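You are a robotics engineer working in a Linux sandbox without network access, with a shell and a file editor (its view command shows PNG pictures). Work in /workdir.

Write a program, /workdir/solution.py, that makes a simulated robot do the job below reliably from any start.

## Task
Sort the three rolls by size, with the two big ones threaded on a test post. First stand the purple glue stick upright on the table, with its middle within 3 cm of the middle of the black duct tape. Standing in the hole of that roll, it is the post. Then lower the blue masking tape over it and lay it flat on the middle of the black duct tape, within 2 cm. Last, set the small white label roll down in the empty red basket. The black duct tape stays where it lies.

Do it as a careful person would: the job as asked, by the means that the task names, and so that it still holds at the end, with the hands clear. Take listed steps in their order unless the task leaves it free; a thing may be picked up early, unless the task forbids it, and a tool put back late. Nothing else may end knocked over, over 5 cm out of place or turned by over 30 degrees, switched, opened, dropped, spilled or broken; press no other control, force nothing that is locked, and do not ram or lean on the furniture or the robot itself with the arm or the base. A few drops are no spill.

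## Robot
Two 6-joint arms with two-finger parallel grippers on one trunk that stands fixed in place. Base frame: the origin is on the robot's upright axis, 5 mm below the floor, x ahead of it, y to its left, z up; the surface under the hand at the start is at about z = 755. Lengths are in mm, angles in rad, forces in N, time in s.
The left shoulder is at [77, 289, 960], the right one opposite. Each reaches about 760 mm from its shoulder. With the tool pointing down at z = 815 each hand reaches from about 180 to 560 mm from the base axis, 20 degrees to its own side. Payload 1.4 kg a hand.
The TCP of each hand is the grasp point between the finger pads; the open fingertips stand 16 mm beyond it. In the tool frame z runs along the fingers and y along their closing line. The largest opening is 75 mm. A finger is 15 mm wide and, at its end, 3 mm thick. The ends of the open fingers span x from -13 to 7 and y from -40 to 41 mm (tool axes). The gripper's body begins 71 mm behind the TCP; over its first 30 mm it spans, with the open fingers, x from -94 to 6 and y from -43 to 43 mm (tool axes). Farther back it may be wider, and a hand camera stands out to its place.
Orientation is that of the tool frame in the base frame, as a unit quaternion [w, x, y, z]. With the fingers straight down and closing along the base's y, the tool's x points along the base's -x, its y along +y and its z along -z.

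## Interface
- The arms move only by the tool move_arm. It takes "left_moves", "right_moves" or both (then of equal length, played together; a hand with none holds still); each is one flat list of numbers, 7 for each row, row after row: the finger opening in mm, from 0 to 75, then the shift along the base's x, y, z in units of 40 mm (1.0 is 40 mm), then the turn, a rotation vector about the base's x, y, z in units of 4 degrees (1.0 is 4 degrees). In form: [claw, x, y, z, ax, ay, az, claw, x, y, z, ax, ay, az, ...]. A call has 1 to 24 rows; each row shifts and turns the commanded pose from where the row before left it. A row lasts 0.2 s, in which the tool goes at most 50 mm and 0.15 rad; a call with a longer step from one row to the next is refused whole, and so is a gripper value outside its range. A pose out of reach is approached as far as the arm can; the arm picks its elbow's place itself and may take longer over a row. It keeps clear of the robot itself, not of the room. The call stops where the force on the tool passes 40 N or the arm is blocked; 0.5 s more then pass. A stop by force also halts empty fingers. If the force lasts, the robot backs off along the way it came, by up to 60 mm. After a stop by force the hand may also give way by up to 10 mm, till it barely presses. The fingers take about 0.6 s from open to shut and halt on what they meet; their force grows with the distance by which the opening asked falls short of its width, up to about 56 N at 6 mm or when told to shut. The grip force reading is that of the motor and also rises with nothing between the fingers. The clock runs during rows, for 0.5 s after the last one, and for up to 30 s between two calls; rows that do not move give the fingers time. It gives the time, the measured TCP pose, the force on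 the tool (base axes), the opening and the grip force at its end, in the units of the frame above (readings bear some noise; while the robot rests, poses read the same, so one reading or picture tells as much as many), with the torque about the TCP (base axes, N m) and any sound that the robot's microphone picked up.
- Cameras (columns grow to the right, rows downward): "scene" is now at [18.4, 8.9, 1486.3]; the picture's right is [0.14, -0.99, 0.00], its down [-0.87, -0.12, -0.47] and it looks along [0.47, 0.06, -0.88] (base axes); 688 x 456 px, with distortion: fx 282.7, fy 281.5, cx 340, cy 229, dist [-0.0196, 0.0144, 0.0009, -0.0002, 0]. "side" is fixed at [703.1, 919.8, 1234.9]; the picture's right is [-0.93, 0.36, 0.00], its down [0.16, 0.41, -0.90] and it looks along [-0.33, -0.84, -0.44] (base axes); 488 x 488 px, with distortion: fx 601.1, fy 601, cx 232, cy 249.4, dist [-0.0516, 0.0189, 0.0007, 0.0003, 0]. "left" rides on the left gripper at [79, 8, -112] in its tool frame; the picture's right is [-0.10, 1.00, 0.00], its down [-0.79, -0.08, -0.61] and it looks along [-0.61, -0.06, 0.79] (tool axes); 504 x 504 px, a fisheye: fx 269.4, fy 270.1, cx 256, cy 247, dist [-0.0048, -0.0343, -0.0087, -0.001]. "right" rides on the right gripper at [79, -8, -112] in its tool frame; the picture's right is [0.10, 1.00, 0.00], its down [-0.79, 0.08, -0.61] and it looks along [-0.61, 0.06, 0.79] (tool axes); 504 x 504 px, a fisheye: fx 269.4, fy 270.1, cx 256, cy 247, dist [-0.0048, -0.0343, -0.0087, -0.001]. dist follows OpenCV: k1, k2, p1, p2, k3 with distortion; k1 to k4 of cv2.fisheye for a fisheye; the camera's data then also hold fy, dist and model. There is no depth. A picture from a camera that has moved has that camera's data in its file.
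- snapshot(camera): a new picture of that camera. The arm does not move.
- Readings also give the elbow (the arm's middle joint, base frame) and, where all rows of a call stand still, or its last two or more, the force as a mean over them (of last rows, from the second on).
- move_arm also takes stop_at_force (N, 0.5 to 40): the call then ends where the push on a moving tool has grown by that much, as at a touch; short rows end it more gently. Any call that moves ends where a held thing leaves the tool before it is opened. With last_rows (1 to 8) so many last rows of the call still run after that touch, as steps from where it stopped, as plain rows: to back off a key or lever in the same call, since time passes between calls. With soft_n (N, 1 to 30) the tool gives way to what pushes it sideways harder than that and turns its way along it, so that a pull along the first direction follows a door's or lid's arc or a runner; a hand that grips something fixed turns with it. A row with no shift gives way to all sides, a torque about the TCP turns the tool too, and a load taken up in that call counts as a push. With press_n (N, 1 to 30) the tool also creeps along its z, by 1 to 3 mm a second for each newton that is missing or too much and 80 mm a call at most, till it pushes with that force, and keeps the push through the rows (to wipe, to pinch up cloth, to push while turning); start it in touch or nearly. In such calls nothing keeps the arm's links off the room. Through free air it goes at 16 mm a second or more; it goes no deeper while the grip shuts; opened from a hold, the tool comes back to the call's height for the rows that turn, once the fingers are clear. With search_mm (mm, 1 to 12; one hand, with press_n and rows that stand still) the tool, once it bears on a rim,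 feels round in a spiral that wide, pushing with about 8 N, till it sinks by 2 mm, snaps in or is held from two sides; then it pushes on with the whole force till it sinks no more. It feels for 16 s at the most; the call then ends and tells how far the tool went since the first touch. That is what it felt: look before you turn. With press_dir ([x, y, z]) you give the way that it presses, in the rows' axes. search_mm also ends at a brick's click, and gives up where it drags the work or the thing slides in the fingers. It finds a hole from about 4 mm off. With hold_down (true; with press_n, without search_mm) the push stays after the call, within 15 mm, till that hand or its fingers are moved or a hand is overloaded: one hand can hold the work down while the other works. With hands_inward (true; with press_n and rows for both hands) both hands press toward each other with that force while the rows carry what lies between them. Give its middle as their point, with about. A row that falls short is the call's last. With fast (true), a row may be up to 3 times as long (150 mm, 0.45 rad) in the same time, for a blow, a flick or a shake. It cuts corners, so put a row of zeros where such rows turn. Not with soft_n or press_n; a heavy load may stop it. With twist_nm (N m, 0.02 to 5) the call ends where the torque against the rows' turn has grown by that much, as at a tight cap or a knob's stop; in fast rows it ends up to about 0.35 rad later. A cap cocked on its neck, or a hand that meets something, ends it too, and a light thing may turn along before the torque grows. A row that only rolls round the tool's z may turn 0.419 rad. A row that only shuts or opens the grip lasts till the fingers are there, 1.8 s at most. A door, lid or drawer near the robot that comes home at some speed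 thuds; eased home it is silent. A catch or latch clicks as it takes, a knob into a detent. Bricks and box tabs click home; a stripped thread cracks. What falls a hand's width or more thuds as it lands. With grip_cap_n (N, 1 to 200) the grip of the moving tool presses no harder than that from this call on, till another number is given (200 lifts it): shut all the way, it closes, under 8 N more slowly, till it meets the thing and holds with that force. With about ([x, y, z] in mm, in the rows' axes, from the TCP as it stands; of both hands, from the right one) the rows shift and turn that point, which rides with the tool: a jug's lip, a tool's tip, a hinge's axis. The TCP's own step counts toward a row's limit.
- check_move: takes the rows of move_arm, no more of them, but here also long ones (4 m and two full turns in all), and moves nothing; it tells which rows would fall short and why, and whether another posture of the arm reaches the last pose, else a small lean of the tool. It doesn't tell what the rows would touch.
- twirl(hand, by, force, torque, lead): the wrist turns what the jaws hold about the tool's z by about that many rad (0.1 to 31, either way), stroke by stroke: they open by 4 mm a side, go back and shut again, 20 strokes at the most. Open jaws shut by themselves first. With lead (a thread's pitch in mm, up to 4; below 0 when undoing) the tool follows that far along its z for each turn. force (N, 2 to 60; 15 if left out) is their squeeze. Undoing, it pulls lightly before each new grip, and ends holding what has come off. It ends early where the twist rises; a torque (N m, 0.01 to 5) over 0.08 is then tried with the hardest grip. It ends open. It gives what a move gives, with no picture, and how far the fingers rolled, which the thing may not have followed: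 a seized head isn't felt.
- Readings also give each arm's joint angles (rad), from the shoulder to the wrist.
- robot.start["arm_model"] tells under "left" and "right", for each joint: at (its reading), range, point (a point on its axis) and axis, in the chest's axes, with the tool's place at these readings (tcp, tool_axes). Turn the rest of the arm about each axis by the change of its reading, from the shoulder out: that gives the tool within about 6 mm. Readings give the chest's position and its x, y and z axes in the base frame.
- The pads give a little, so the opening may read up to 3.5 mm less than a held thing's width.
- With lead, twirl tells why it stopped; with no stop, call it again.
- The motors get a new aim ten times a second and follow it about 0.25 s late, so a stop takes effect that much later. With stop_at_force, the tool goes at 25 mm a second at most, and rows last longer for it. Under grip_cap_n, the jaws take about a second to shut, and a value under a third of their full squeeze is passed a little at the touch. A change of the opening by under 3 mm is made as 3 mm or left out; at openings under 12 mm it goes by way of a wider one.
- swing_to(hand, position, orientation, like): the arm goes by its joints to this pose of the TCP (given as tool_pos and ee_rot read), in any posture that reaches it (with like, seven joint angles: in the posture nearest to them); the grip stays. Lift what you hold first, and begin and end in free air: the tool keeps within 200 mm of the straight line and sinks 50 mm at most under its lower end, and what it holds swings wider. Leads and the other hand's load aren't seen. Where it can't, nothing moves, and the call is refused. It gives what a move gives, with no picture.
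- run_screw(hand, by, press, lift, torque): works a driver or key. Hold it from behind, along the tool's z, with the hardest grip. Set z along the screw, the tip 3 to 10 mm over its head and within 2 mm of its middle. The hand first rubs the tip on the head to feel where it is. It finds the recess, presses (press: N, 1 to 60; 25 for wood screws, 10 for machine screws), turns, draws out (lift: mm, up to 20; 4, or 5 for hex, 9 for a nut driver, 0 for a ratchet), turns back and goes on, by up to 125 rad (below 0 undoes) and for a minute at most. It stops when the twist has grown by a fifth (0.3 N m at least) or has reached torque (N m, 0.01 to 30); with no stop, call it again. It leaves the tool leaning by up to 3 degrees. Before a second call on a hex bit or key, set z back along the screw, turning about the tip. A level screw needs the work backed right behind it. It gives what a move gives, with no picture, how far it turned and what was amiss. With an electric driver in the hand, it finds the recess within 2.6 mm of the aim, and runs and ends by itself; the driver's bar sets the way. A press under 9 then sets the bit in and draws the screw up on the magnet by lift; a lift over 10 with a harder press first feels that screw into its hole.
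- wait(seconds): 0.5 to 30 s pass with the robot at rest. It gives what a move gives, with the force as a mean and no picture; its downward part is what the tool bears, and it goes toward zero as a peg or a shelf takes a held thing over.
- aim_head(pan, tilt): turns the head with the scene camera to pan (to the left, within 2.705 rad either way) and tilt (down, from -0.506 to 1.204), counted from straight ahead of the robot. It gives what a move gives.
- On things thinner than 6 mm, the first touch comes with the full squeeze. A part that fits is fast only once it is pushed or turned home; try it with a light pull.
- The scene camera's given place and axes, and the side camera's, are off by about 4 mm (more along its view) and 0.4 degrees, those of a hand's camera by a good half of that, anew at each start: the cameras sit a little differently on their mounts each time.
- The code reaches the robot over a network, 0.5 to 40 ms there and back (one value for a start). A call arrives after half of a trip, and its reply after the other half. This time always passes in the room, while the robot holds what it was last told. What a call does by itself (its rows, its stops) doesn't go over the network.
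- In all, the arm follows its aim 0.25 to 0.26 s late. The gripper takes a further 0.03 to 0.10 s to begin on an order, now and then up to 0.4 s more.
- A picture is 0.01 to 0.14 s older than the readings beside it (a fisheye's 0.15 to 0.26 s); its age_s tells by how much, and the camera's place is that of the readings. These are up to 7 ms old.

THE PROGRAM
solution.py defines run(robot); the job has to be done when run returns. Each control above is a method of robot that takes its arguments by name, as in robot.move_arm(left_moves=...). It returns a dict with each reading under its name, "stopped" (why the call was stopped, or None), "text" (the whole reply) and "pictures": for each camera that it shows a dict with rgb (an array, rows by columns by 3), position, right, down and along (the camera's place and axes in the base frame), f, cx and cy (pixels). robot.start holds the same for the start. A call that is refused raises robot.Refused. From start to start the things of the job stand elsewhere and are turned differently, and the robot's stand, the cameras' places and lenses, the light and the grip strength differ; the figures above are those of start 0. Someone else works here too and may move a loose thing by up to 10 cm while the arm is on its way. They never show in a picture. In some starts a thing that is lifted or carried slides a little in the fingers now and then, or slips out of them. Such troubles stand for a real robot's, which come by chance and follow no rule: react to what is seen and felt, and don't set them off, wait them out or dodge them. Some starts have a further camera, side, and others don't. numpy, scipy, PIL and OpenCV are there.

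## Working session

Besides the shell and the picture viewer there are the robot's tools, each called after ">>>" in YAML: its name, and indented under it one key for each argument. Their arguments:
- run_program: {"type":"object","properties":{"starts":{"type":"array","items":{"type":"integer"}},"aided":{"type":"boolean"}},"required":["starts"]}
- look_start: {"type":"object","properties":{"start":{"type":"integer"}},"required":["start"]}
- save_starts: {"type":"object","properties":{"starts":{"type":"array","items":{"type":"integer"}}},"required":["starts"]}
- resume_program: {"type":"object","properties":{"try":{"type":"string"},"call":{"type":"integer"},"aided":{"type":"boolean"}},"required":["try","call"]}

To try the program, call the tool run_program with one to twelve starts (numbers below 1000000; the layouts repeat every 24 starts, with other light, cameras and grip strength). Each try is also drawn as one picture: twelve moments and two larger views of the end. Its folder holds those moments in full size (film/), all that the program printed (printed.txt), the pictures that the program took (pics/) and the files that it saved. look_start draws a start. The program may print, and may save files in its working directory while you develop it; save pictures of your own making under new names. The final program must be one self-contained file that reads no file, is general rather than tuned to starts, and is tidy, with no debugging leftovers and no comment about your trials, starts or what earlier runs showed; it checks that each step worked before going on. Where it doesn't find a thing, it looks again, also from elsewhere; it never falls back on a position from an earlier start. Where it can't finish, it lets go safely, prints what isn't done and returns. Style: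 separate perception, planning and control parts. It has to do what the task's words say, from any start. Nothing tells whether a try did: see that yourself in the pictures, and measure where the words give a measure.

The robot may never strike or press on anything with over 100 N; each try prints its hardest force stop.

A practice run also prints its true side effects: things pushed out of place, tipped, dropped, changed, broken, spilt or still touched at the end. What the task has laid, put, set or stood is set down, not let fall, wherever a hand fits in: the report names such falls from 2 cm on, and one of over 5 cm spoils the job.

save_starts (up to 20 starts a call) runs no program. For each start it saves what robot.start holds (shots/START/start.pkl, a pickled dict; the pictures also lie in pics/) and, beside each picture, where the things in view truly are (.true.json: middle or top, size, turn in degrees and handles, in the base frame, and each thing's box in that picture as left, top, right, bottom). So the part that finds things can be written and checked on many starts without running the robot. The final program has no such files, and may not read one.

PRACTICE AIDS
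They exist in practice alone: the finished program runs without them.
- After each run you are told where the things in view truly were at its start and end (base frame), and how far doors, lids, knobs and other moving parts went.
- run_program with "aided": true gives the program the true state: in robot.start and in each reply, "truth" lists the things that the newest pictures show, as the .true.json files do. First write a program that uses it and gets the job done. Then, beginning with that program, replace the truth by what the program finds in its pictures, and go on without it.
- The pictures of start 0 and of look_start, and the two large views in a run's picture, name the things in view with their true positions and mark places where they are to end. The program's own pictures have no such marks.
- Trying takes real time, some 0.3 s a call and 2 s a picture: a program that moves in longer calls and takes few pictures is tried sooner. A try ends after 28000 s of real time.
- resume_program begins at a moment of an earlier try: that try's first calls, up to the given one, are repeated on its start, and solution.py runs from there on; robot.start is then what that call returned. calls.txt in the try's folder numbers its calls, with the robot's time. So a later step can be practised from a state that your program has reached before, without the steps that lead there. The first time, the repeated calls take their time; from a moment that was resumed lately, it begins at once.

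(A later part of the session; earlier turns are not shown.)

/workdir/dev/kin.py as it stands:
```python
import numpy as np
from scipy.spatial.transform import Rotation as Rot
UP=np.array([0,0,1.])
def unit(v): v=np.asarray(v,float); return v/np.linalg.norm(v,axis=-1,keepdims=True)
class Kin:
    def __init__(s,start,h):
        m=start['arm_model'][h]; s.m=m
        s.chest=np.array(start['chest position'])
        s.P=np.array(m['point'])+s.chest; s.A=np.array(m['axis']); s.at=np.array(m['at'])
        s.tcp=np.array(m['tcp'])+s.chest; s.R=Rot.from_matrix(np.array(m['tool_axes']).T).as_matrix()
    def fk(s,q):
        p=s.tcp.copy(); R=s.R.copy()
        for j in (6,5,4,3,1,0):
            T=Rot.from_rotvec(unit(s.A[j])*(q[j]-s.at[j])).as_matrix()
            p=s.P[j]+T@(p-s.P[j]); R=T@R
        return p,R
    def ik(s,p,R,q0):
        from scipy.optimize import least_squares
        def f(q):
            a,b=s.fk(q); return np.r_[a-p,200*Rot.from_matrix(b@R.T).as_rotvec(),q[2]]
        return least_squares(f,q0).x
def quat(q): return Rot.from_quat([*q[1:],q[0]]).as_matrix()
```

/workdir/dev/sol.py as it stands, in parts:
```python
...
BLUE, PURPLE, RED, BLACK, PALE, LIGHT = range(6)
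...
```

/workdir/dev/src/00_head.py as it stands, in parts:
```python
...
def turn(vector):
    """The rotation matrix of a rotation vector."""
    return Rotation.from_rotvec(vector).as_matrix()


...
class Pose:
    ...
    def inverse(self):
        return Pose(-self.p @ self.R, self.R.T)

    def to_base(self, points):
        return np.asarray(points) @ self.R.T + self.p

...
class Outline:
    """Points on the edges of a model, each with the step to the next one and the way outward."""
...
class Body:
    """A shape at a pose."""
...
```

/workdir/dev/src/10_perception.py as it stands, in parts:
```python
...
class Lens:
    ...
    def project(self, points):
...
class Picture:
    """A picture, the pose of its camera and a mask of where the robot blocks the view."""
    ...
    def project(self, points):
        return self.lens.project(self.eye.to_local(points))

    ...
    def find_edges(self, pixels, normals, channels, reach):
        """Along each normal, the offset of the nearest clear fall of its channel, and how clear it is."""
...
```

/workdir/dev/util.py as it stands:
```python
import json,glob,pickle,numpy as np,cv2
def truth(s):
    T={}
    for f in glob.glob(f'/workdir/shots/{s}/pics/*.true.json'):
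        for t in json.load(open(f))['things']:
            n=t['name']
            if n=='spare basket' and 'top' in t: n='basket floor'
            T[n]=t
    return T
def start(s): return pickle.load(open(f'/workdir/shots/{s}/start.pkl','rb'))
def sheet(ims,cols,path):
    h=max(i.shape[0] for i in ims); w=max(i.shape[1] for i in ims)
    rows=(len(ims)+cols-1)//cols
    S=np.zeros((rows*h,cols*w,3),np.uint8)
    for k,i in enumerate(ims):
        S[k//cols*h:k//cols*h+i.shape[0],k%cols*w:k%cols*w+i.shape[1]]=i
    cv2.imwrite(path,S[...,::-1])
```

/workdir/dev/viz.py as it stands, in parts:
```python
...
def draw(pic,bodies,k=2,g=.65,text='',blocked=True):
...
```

View /workdir/dev/a.png

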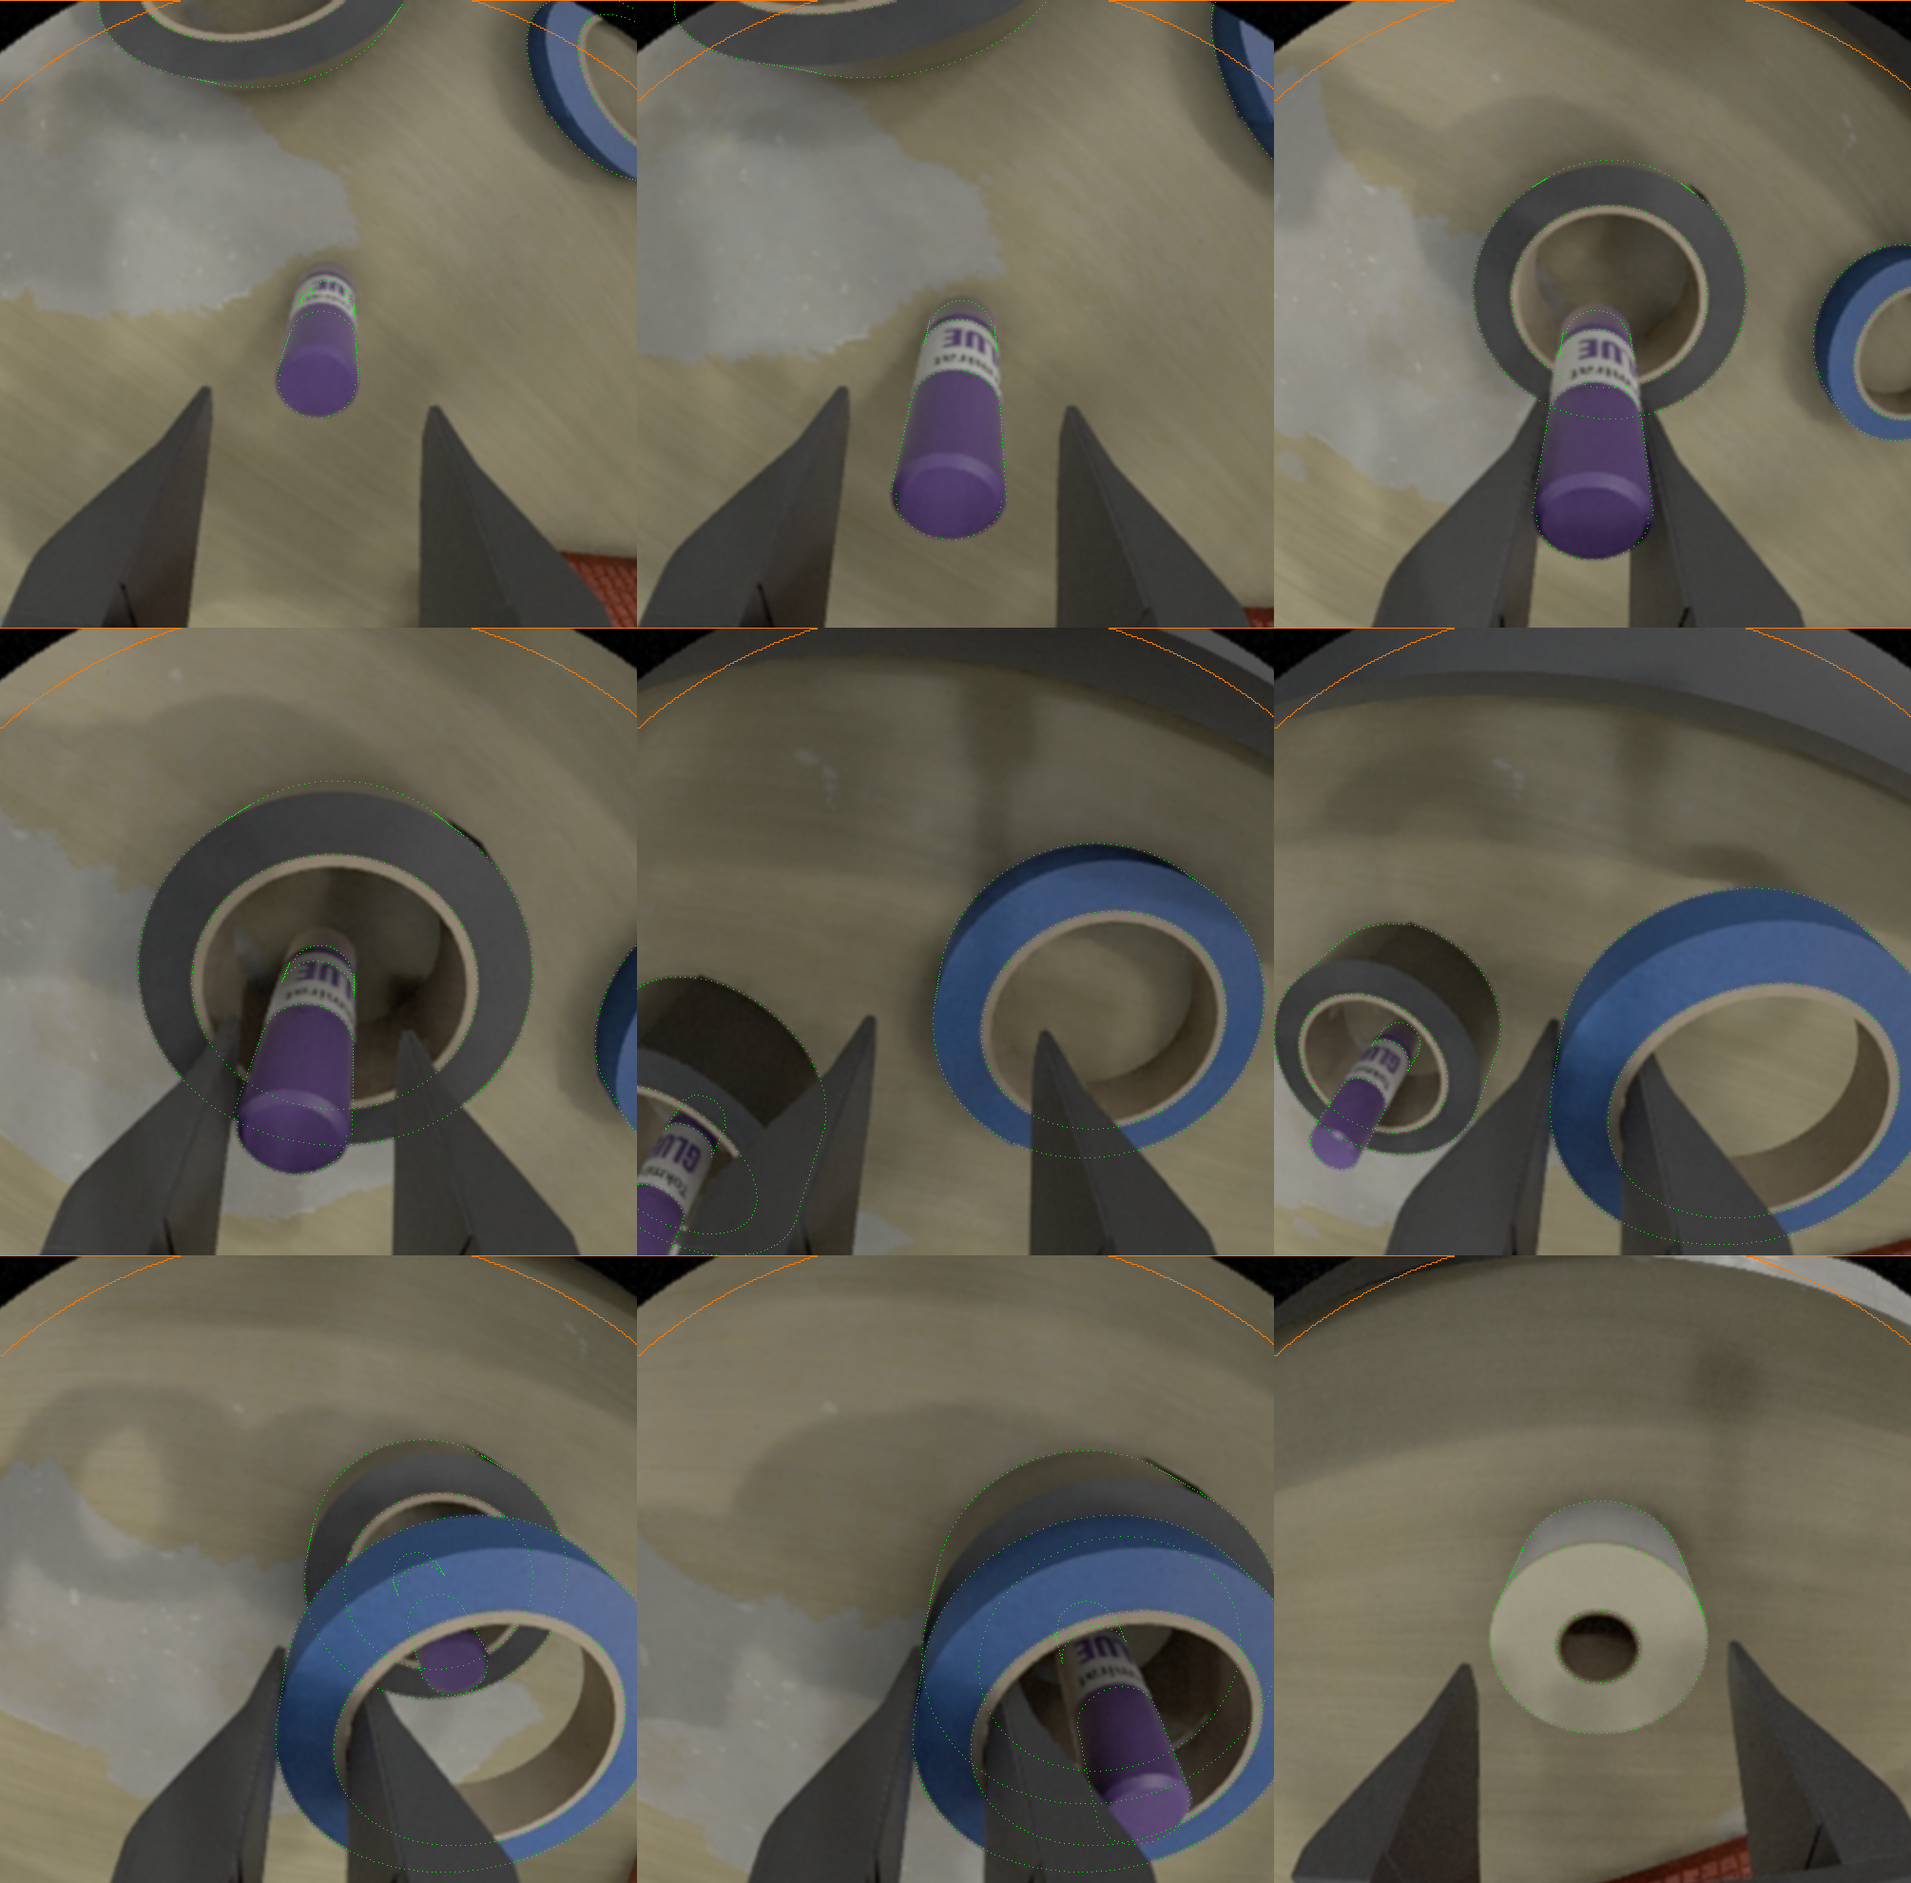

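```bash
cd /workdir/dev; cat > t2.py <<'E'
from viz import *
from kin import quat
from scipy.optimize import least_squares
np.set_printoptions(precision=2)
class F:
    def __init__(s,g,par): s.g=g; s.par=par
    def polys(s):
        a=s.par
        outer=np.array([[a[0],a[1],a[9]-3],[a[0],a[2],a[10]],[a[0],a[3],-46]])
        inner=np.array([[a[4],a[5],a[9]-3],[a[6],a[7],-36]])
        tip=np.array([[a[0],1.0,a[9]],[a[0],1.6,a[9]]])
        return [(p+[0,s.g/2,0])*[1,sg,1] for sg in (1,-1) for p in (outer,inner,tip)]
    def outline(s,eye,sp):
        st=[]
        for p,o in zip(s.polys(),[(0,1,0),(0,-1,0),(0,0,1),(0,-1,0),(0,1,0),(0,0,1)]):
            for a,b in zip(p[:-1],p[1:]): st.append((BLACK,np.linspace(a,b,16 if o[2]==0 else 4),np.array(o,float)))
        return Outline(st)
D=[]
def add(pic,r,h,key):
    p=Picture(pic); p.eye=Pose(np.array(r[h+'_tool_pos']),quat(r[h+'_ee_rot'])).inverse()@p.eye; D.append((p,r[h+'_grip_width'],key))
for s in range(20):
    d=start(s)
    for k,h in enumerate(('left','right')): add(d['pictures'][h],d,h,2*s+k)
for x in pickle.load(open('../runs/003_start0/log.pkl','rb')):
    if x[0]=='snap' and x[3]==x[1] and x[2] in('open50','open25','g170','g125','gup','w150'): add(x[4],x[6],x[1],int(x[1]=='right'))
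par=np.array([6,3.5,6.5,21,-6,0.5,-40,2,0,14,-10.]); poses=np.zeros((40,6))
P=lambda v:Pose(v[:3],turn(v[3:]))
for it,reach in enumerate((12,6,3,2,2)):
    M=[]
    for p,g,k in D:
        o=F(g,par).outline(0,0); ps=P(poses[k]); pts=ps.to_base(o.points); u=p.project(pts)
        n=unit((p.project(pts+o.steps@ps.R.T*.1)-u)[:,::-1]*[1,-1]); n*=np.sign(((p.project(pts+o.outward*.1)-u)*n).sum(1))[:,None]
        m,c=p.find_edges(u,n,o.channels,reach); M.append((u+n*m[:,None],n,c>.3))
    def res(v):
        a=v[:11]; ps=v[11:].reshape(40,6); r=[(ps/[2,2,2,.004,.004,.004]).ravel()*1.5,[(a[0]-6.5)/.3,a[8]]]
        for (p,g,k),(e,n,ok) in zip(D,M):
            r.append(((p.project(P(ps[k]).to_base(F(g,a).outline(0,0).points))-e)*n).sum(1)*ok)
        return np.concatenate(r)
    from scipy.sparse import lil_matrix
    N=len(M[0][0]); S=lil_matrix((242+N*len(D),251))
    for i in range(240): S[i,11+i]=1
    S[240:,:11]=1
    for i,(p,g,k) in enumerate(D): S[242+i*N:242+(i+1)*N,11+6*k:17+6*k]=1
    r=least_squares(res,np.r_[par,poses.ravel()],loss='soft_l1',jac_sparsity=S,x_scale='jac',max_nfev=25)
    par=r.x[:11]; poses=r.x[11:].reshape(40,6); print(par,np.sqrt(np.mean(r.fun[242:]**2)))
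print(poses[0::2].mean(0)*[1,1,1,57,57,57],poses[1::2].mean(0)*[1,1,1,57,57,57],poses.std(0)*[1,1,1,57,57,57]); print(poses[:8]*[1,1,1,57,57,57])
print(r.fun[242:].reshape(len(D),-1).mean(0))
sheet([draw(D[i][0],[Body(F(D[i][1],par),P(poses[D[i][2]]))],3)[550:1100,200:1300] for i in (0,1,10,11,42,43)],2,'a.png')
E
python3 t2.py
```

```text
[  6.48   3.4    7.3   21.3   -6.93  -0.53 -49.93   2.23   0.    13.26 -12.21] 1.3902337318035778
[  6.5    3.25   7.45  21.32  -7.15  -0.45 -49.99   2.13   0.    14.01 -12.72] 0.4807724899941485
[  6.51   3.23   7.46  21.29  -7.32  -0.41 -49.96   2.12   0.    13.94 -12.83] 0.2966312757664409
[  6.51   3.22   7.46  21.29  -7.36  -0.4  -49.94   2.12   0.    13.95 -12.84] 0.275391075992127
[  6.51   3.22   7.46  21.29  -7.36  -0.4  -49.98   2.13   0.    13.95 -12.85] 0.2754683596864344
[ 0.6  -0.74 -0.34  0.01 -0.   -0.01] [-0.17  0.52  0.16  0.09 -0.   -0.02] [1.98 1.83 2.69 0.11 0.05 0.06]
[[ 2.64 -1.32 -0.27 -0.12  0.17 -0.2 ]
 [ 4.84 -1.33 -4.71  0.15  0.06  0.02]
 [-0.92  3.07 -1.95 -0.03 -0.06 -0.01]
 [-0.36 -0.63  2.87  0.16  0.03 -0.01]
 [ 3.91  0.53 -1.79  0.13 -0.   -0.06]
 [-1.19  0.76  3.22  0.09 -0.   -0.03]
 [ 0.6  -2.65  0.    0.06  0.05 -0.  ]
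 [ 1.97  0.92 -2.71  0.06  0.03  0.01]]
[-0.02 -0.03 -0.01  0.01 -0.   -0.02 -0.02 -0.02 -0.01 -0.02  0.02  0.01 -0.02 -0.05 -0.08 -0.11 -0.05 -0.05 -0.01  0.01 -0.02 -0.04 -0.13 -0.05 -0.09 -0.1  -0.05 -0.1  -0.09 -0.08  0.48  0.16 -0.06
 -0.22 -0.27 -0.29 -0.29 -0.2  -0.17 -0.13 -0.05 -0.07  0.08  0.01  0.03  0.08  0.04  0.    0.01  0.   -0.01  0.02  0.03  0.01 -0.01 -0.03 -0.01  0.06  0.06  0.03  0.06  0.03 -0.04 -0.    0.05  0.05
  0.01  0.04  0.03  0.06  0.05  0.06  0.05  0.06  0.06  0.04  0.06  0.07  0.5   0.27 -0.02 -0.2  -0.22 -0.12 -0.14 -0.09 -0.    0.09  0.16  0.16  0.2   0.17  0.11  0.   -0.05 -0.09]
```

View /workdir/dev/a.png

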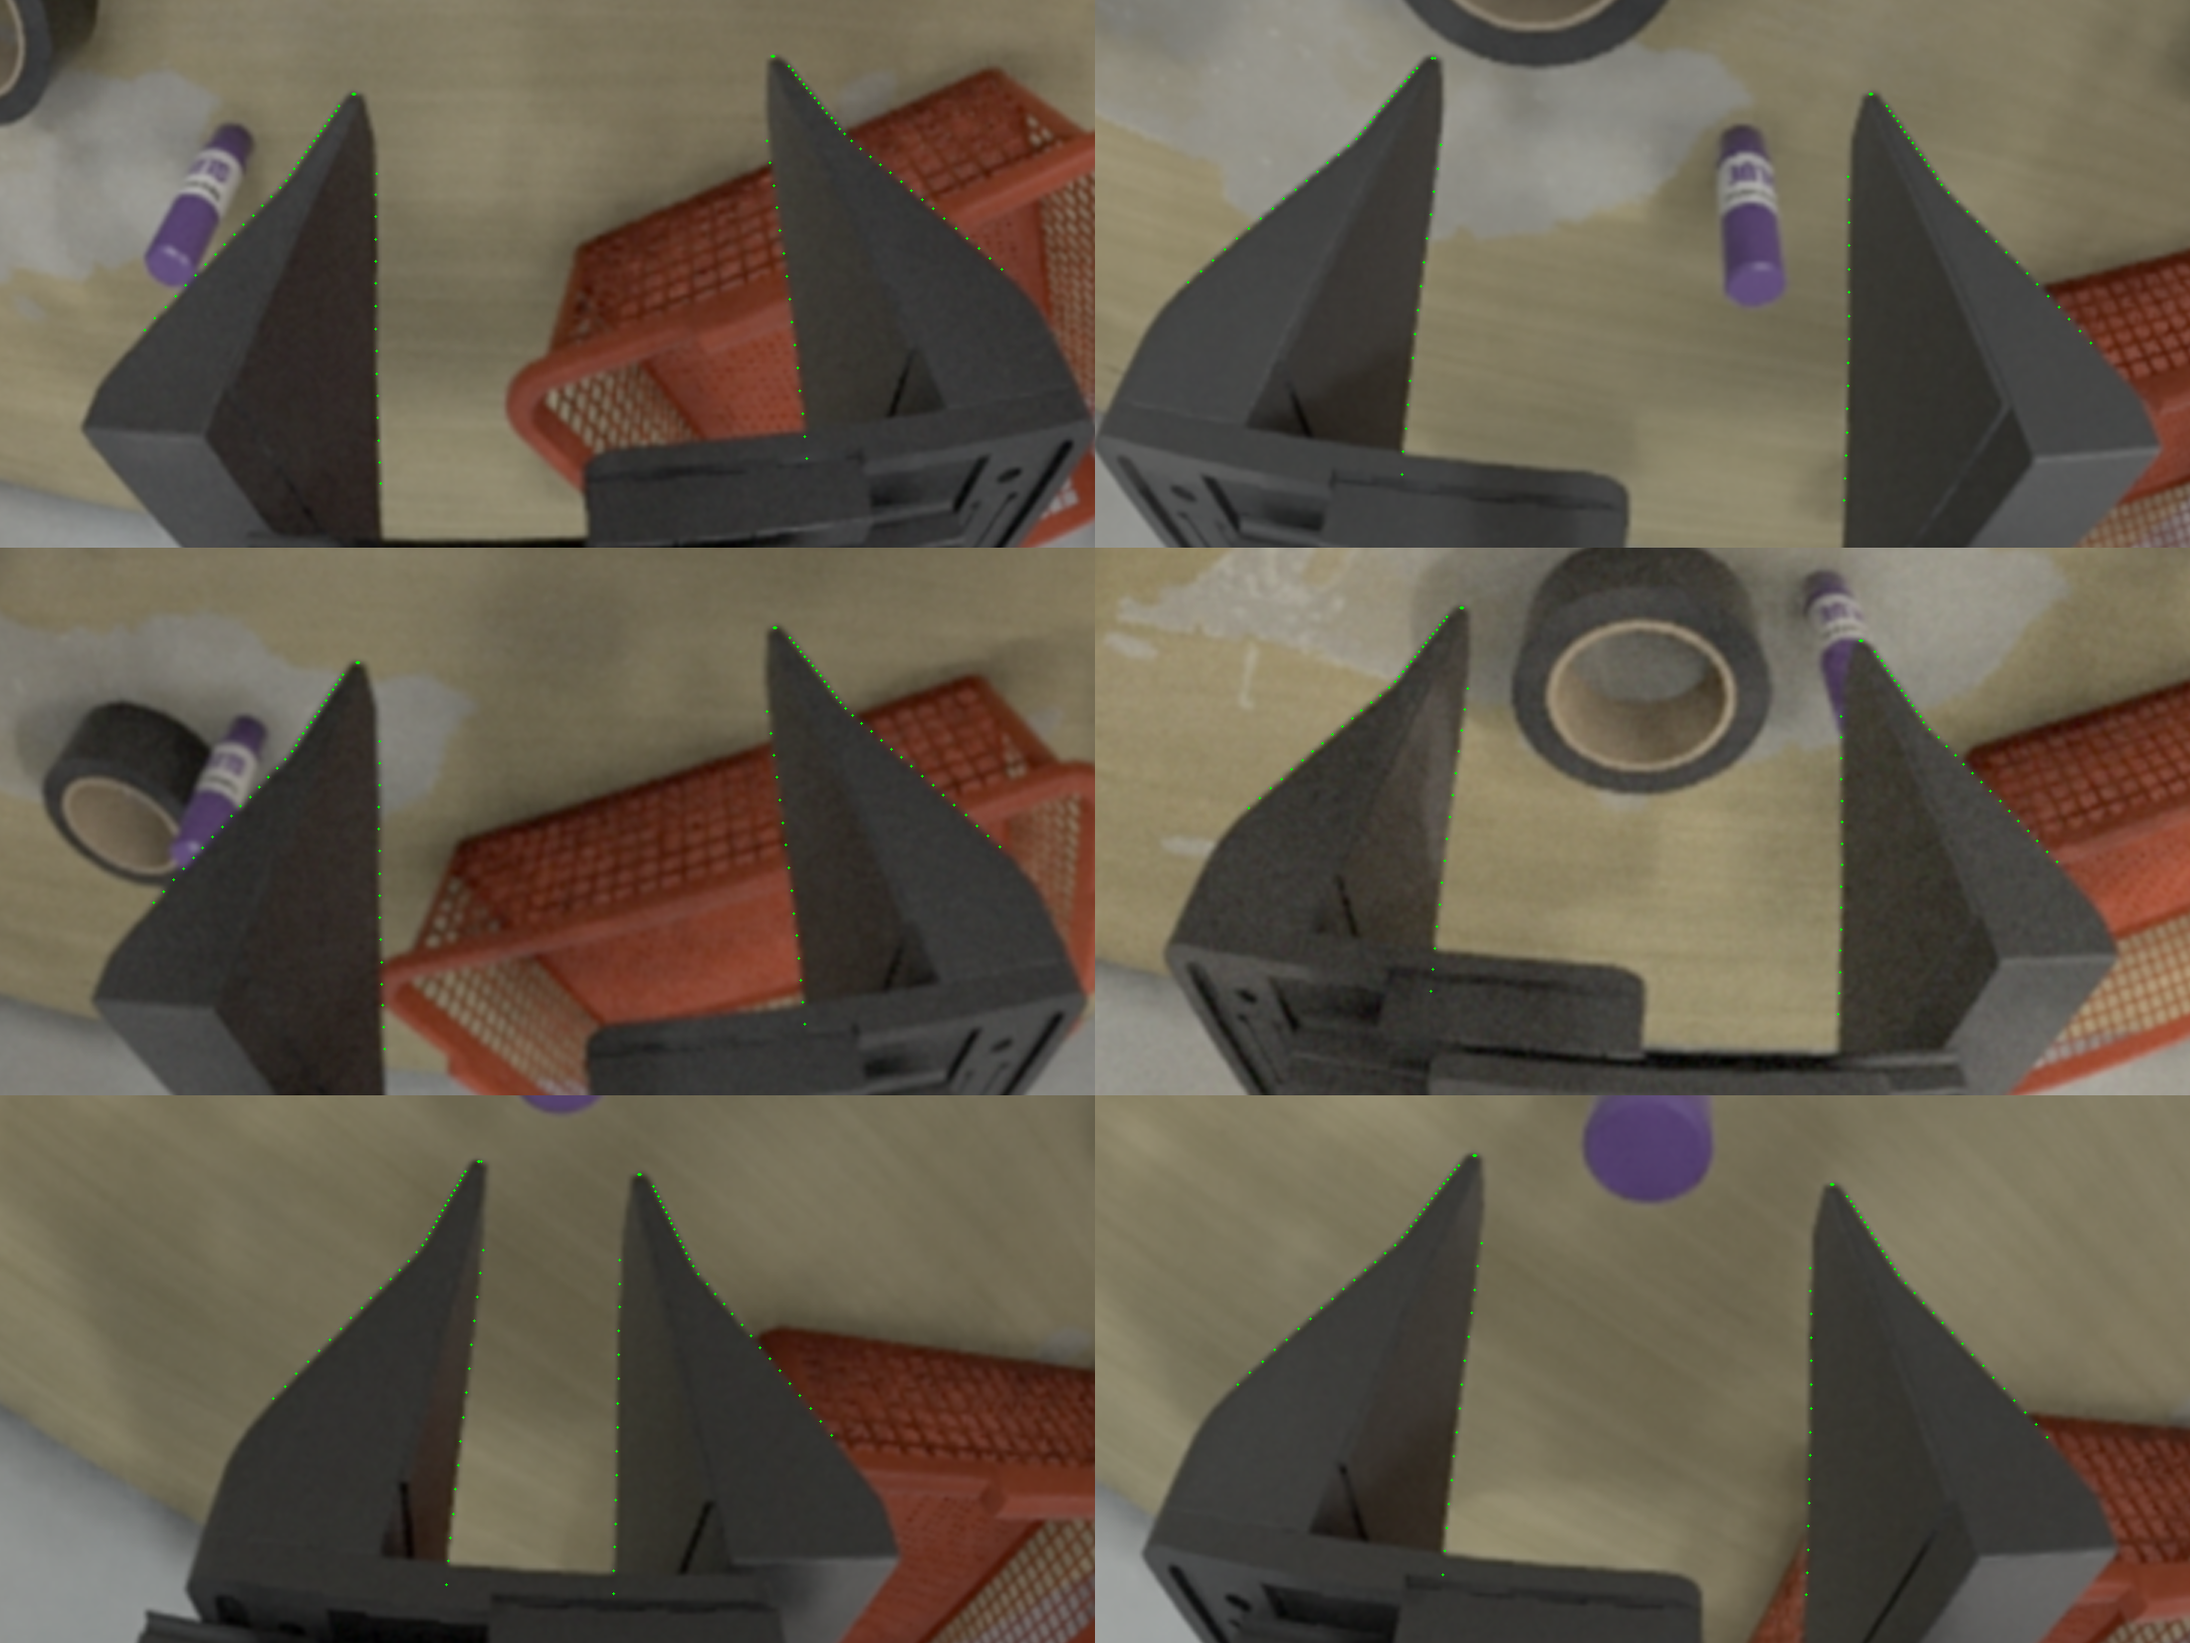

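```bash
cd /workdir; ls; ls dev dev/src runs shots; cat dev/build.sh; cat dev/src/00_head.py
```

```text
dev
pics
runs
shots
solution.py
start0
dev:
a.png
b.png
build.sh
c.png
col.py
exp_base.py
fing.py
geo.py
kin.py
sol.py
src
t1.py
t2.py
util.py
viz.py

dev/src:
00_head.py
10_perception.py

runs:
002_start0
003_start0

shots:
0
1
10
11
12
13
14
15
16
17
18
19
2
3
4
5
6
7
8
9
#!/bin/bash
# concatenate the parts; "dev" also appends the logging tail
cd /workdir/dev; cat src/[0-8]*.py > sol.py
if [ "$1" = dev ]; then cat sol.py src/90_dev.py $2 > ../solution.py; elif [ "$1" = final ]; then cp sol.py ../solution.py; fi
"""Stand the glue stick in the duct tape, thread the masking tape on it, put the label roll in the basket.

The file has five parts: models, perception, planning, control and the job itself.
Lengths are in mm and angles in rad; poses are in the base frame unless a name says otherwise.
"""
from dataclasses import dataclass, field, replace
from itertools import product

import cv2
import numpy as np
from scipy import ndimage
from scipy.spatial.transform import Rotation

# ======================================================================================
# Models: poses, and the shapes of the things and of the hand
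# ======================================================================================

DEG = np.pi / 180
UP = np.array([0.0, 0.0, 1.0])


def unit(v):
    v = np.asarray(v, float)
    return v / np.maximum(np.linalg.norm(v, axis=-1, keepdims=True), 1e-9)


def length(v):
    return float(np.linalg.norm(v))


def turn(vector):
    """The rotation matrix of a rotation vector."""
    return Rotation.from_rotvec(vector).as_matrix()


def turn_vector(matrix):
    return Rotation.from_matrix(matrix).as_rotvec()


def angle_between(a, b):
    return float(np.arctan2(length(np.cross(a, b)), np.dot(a, b)))


def square_to(a):
    """Some unit vector at right angles to a."""
    return unit(np.cross(a, np.eye(3)[np.argmin(np.abs(a))]))


def turn_onto(a, b):
    """The smallest rotation that takes direction a to direction b."""
    pivot = np.cross(a, b)
    return turn(angle_between(a, b) * (unit(pivot) if length(pivot) > 1e-6 else square_to(a)))


def heading(angle):
    """Level unit vector(s) at the given angle(s) from the base's x."""
    angle = np.asarray(angle, float)
    return np.stack([np.cos(angle), np.sin(angle), np.zeros_like(angle)], -1)


def around(count):
    return np.arange(count) * 2 * np.pi / count


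@dataclass(frozen=True, eq=False)
class Pose:
    p: np.ndarray
    R: np.ndarray = field(default_factory=lambda: np.eye(3))

    @staticmethod
    def along(position, axis):
        return Pose(np.asarray(position, float), turn_onto(UP, axis))

    @property
    def axis(self):
        return self.R[:, 2]

    @property
    def tilt(self):
        return angle_between(self.axis, UP)

    def __matmul__(self, other):
        return Pose(self.p + self.R @ other.p, self.R @ other.R)

    def inverse(self):
        return Pose(-self.p @ self.R, self.R.T)

    def to_base(self, points):
        return np.asarray(points) @ self.R.T + self.p

    def to_local(self, points):
        return (np.asarray(points) - self.p) @ self.R

    def shifted(self, shift):
        return Pose(self.p + shift, self.R)

    def toward(self, other, share):
        return Pose(self.p + share * (other.p - self.p),
                    turn(share * turn_vector(other.R @ self.R.T)) @ self.R)


# Colour channels of a picture. An edge of a model names the one that falls across it.
BLUE, PURPLE, RED, BLACK, PALE, LIGHT = range(6)


class Outline:
    """Points on the edges of a model, each with the step to the next one and the way outward."""

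    def __init__(self, strokes):
        """strokes: (channel, points along an edge, outward direction at each or at all of them)."""
        strokes = [(c, p, np.broadcast_to(o, p.shape)) for c, p, o in strokes if len(p) > 1]
        self.points = np.vstack([(p[1:] + p[:-1]) / 2 for _, p, _ in strokes])
        self.steps = np.vstack([p[1:] - p[:-1] for _, p, _ in strokes])
        self.outward = unit(np.vstack([o[1:] + o[:-1] for _, _, o in strokes]))
        self.channels = np.concatenate([np.full(len(p) - 1, c) for c, p, _ in strokes])


def line(start, end, spacing):
    start, end = np.asarray(start, float), np.asarray(end, float)
    return np.linspace(start, end, int(length(end - start) / spacing) + 2)


def box_distance(*excess):
    """Signed distance to a box, from how far a point lies beyond each pair of its faces."""
    excess = np.stack(excess, -1)
    return np.linalg.norm(np.maximum(excess, 0), axis=-1) + np.minimum(excess.max(-1), 0)


@dataclass(frozen=True, eq=False)
class Cylinder:
    """A roll or the stick, about its own z axis, with the origin in its middle."""
    name: str
    radius: float
    bore: float
    height: float
    bands: tuple          # (channel, from, to): coloured stretches of its side, counted from its foot
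    circles: tuple = ()   # (channel, radius, +1 if the channel falls outward else -1) on its end faces
    chamfer: float = 0.0

    def depth(self, axis):
        """How far its lowest point lies under its middle."""
        return abs(axis[2]) * self.height / 2 + length(axis[:2]) * self.radius

    def distance(self, points):
        """Signed distance from points in its own frame."""
        r = np.hypot(points[..., 0], points[..., 1])
        across = np.maximum(r - self.radius, self.bore - r) if self.bore else r - self.radius
        return box_distance(across, np.abs(points[..., 2]) - self.height / 2)

    def surface(self):
        """Points spread over its sides, in its own frame."""
        levels = line([-self.height / 2], [self.height / 2], 13)[:, 0]
        return np.vstack([r * heading(around(int(r * 0.6) + 2)) + z * UP
                          for r in {self.radius, self.bore} if r for z in levels])

    def outline(self, eye, spacing):
        """The edges that show from eye, in its own frame."""
        facing, away = np.arctan2(eye[1], eye[0]), length(eye[:2])
        graze = np.arccos(self.radius / max(away, self.radius))

        def arc(radius, start, end):
            return heading(facing + line([start], [end], spacing / radius)[:, 0])

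        strokes = []
        for channel, low, high in self.bands:
            low, high = low - self.height / 2, high - self.height / 2
            for level, side in ((low, -1), (high, 1)):
                is_end = side * level >= self.height / 2
                if is_end and side * (eye[2] - level) > 0:
                    out = arc(self.radius, graze, 2 * np.pi - graze)
                else:
                    out = arc(self.radius, -graze, graze)
                slope = out * is_end + side * UP
                inset = is_end * self.chamfer / 2 * slope
                strokes.append((channel, self.radius * out + level * UP - inset, slope))
            if graze > 0:
                for out in heading([facing - graze, facing + graze]):
                    strokes.append((channel, self.radius * out + line(low * UP, high * UP, spacing), out))
        if abs(eye[2]) - self.height / 2 > 0.2 * away:
            for channel, radius, sense in self.circles:
                out = arc(radius, -graze, graze) if radius == self.radius else arc(radius, -np.pi, np.pi)
                strokes.append((channel, radius * out + np.sign(eye[2]) * self.height / 2 * UP, sense * out))
        return Outline(strokes)


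STICK = Cylinder("glue stick", 12, 0, 97, ((PURPLE, 0, 23), (PURPLE, 59, 97)), chamfer=2)
MASKING = Cylinder("masking tape", 56, 38, 25, ((BLUE, 0, 25),), ((BLUE, 41, -1),))
DUCT = Cylinder("duct tape", 57.5, 38, 48, ((BLACK, 0, 48),), ((BLACK, 41, -1),))
LABEL = Cylinder("label roll", 34, 12, 56, ((PALE, 0, 56),), ((LIGHT, 34, 1), (LIGHT, 13, -1)))


@dataclass(frozen=True, eq=False)
class Body:
    """A shape at a pose."""
    shape: object
    pose: Pose

    @property
    def foot(self):
        """Height of its lowest point."""
        return self.pose.p[2] - self.shape.depth(self.pose.axis)

    def distance(self, points):
        return self.shape.distance(self.pose.to_local(points))
```

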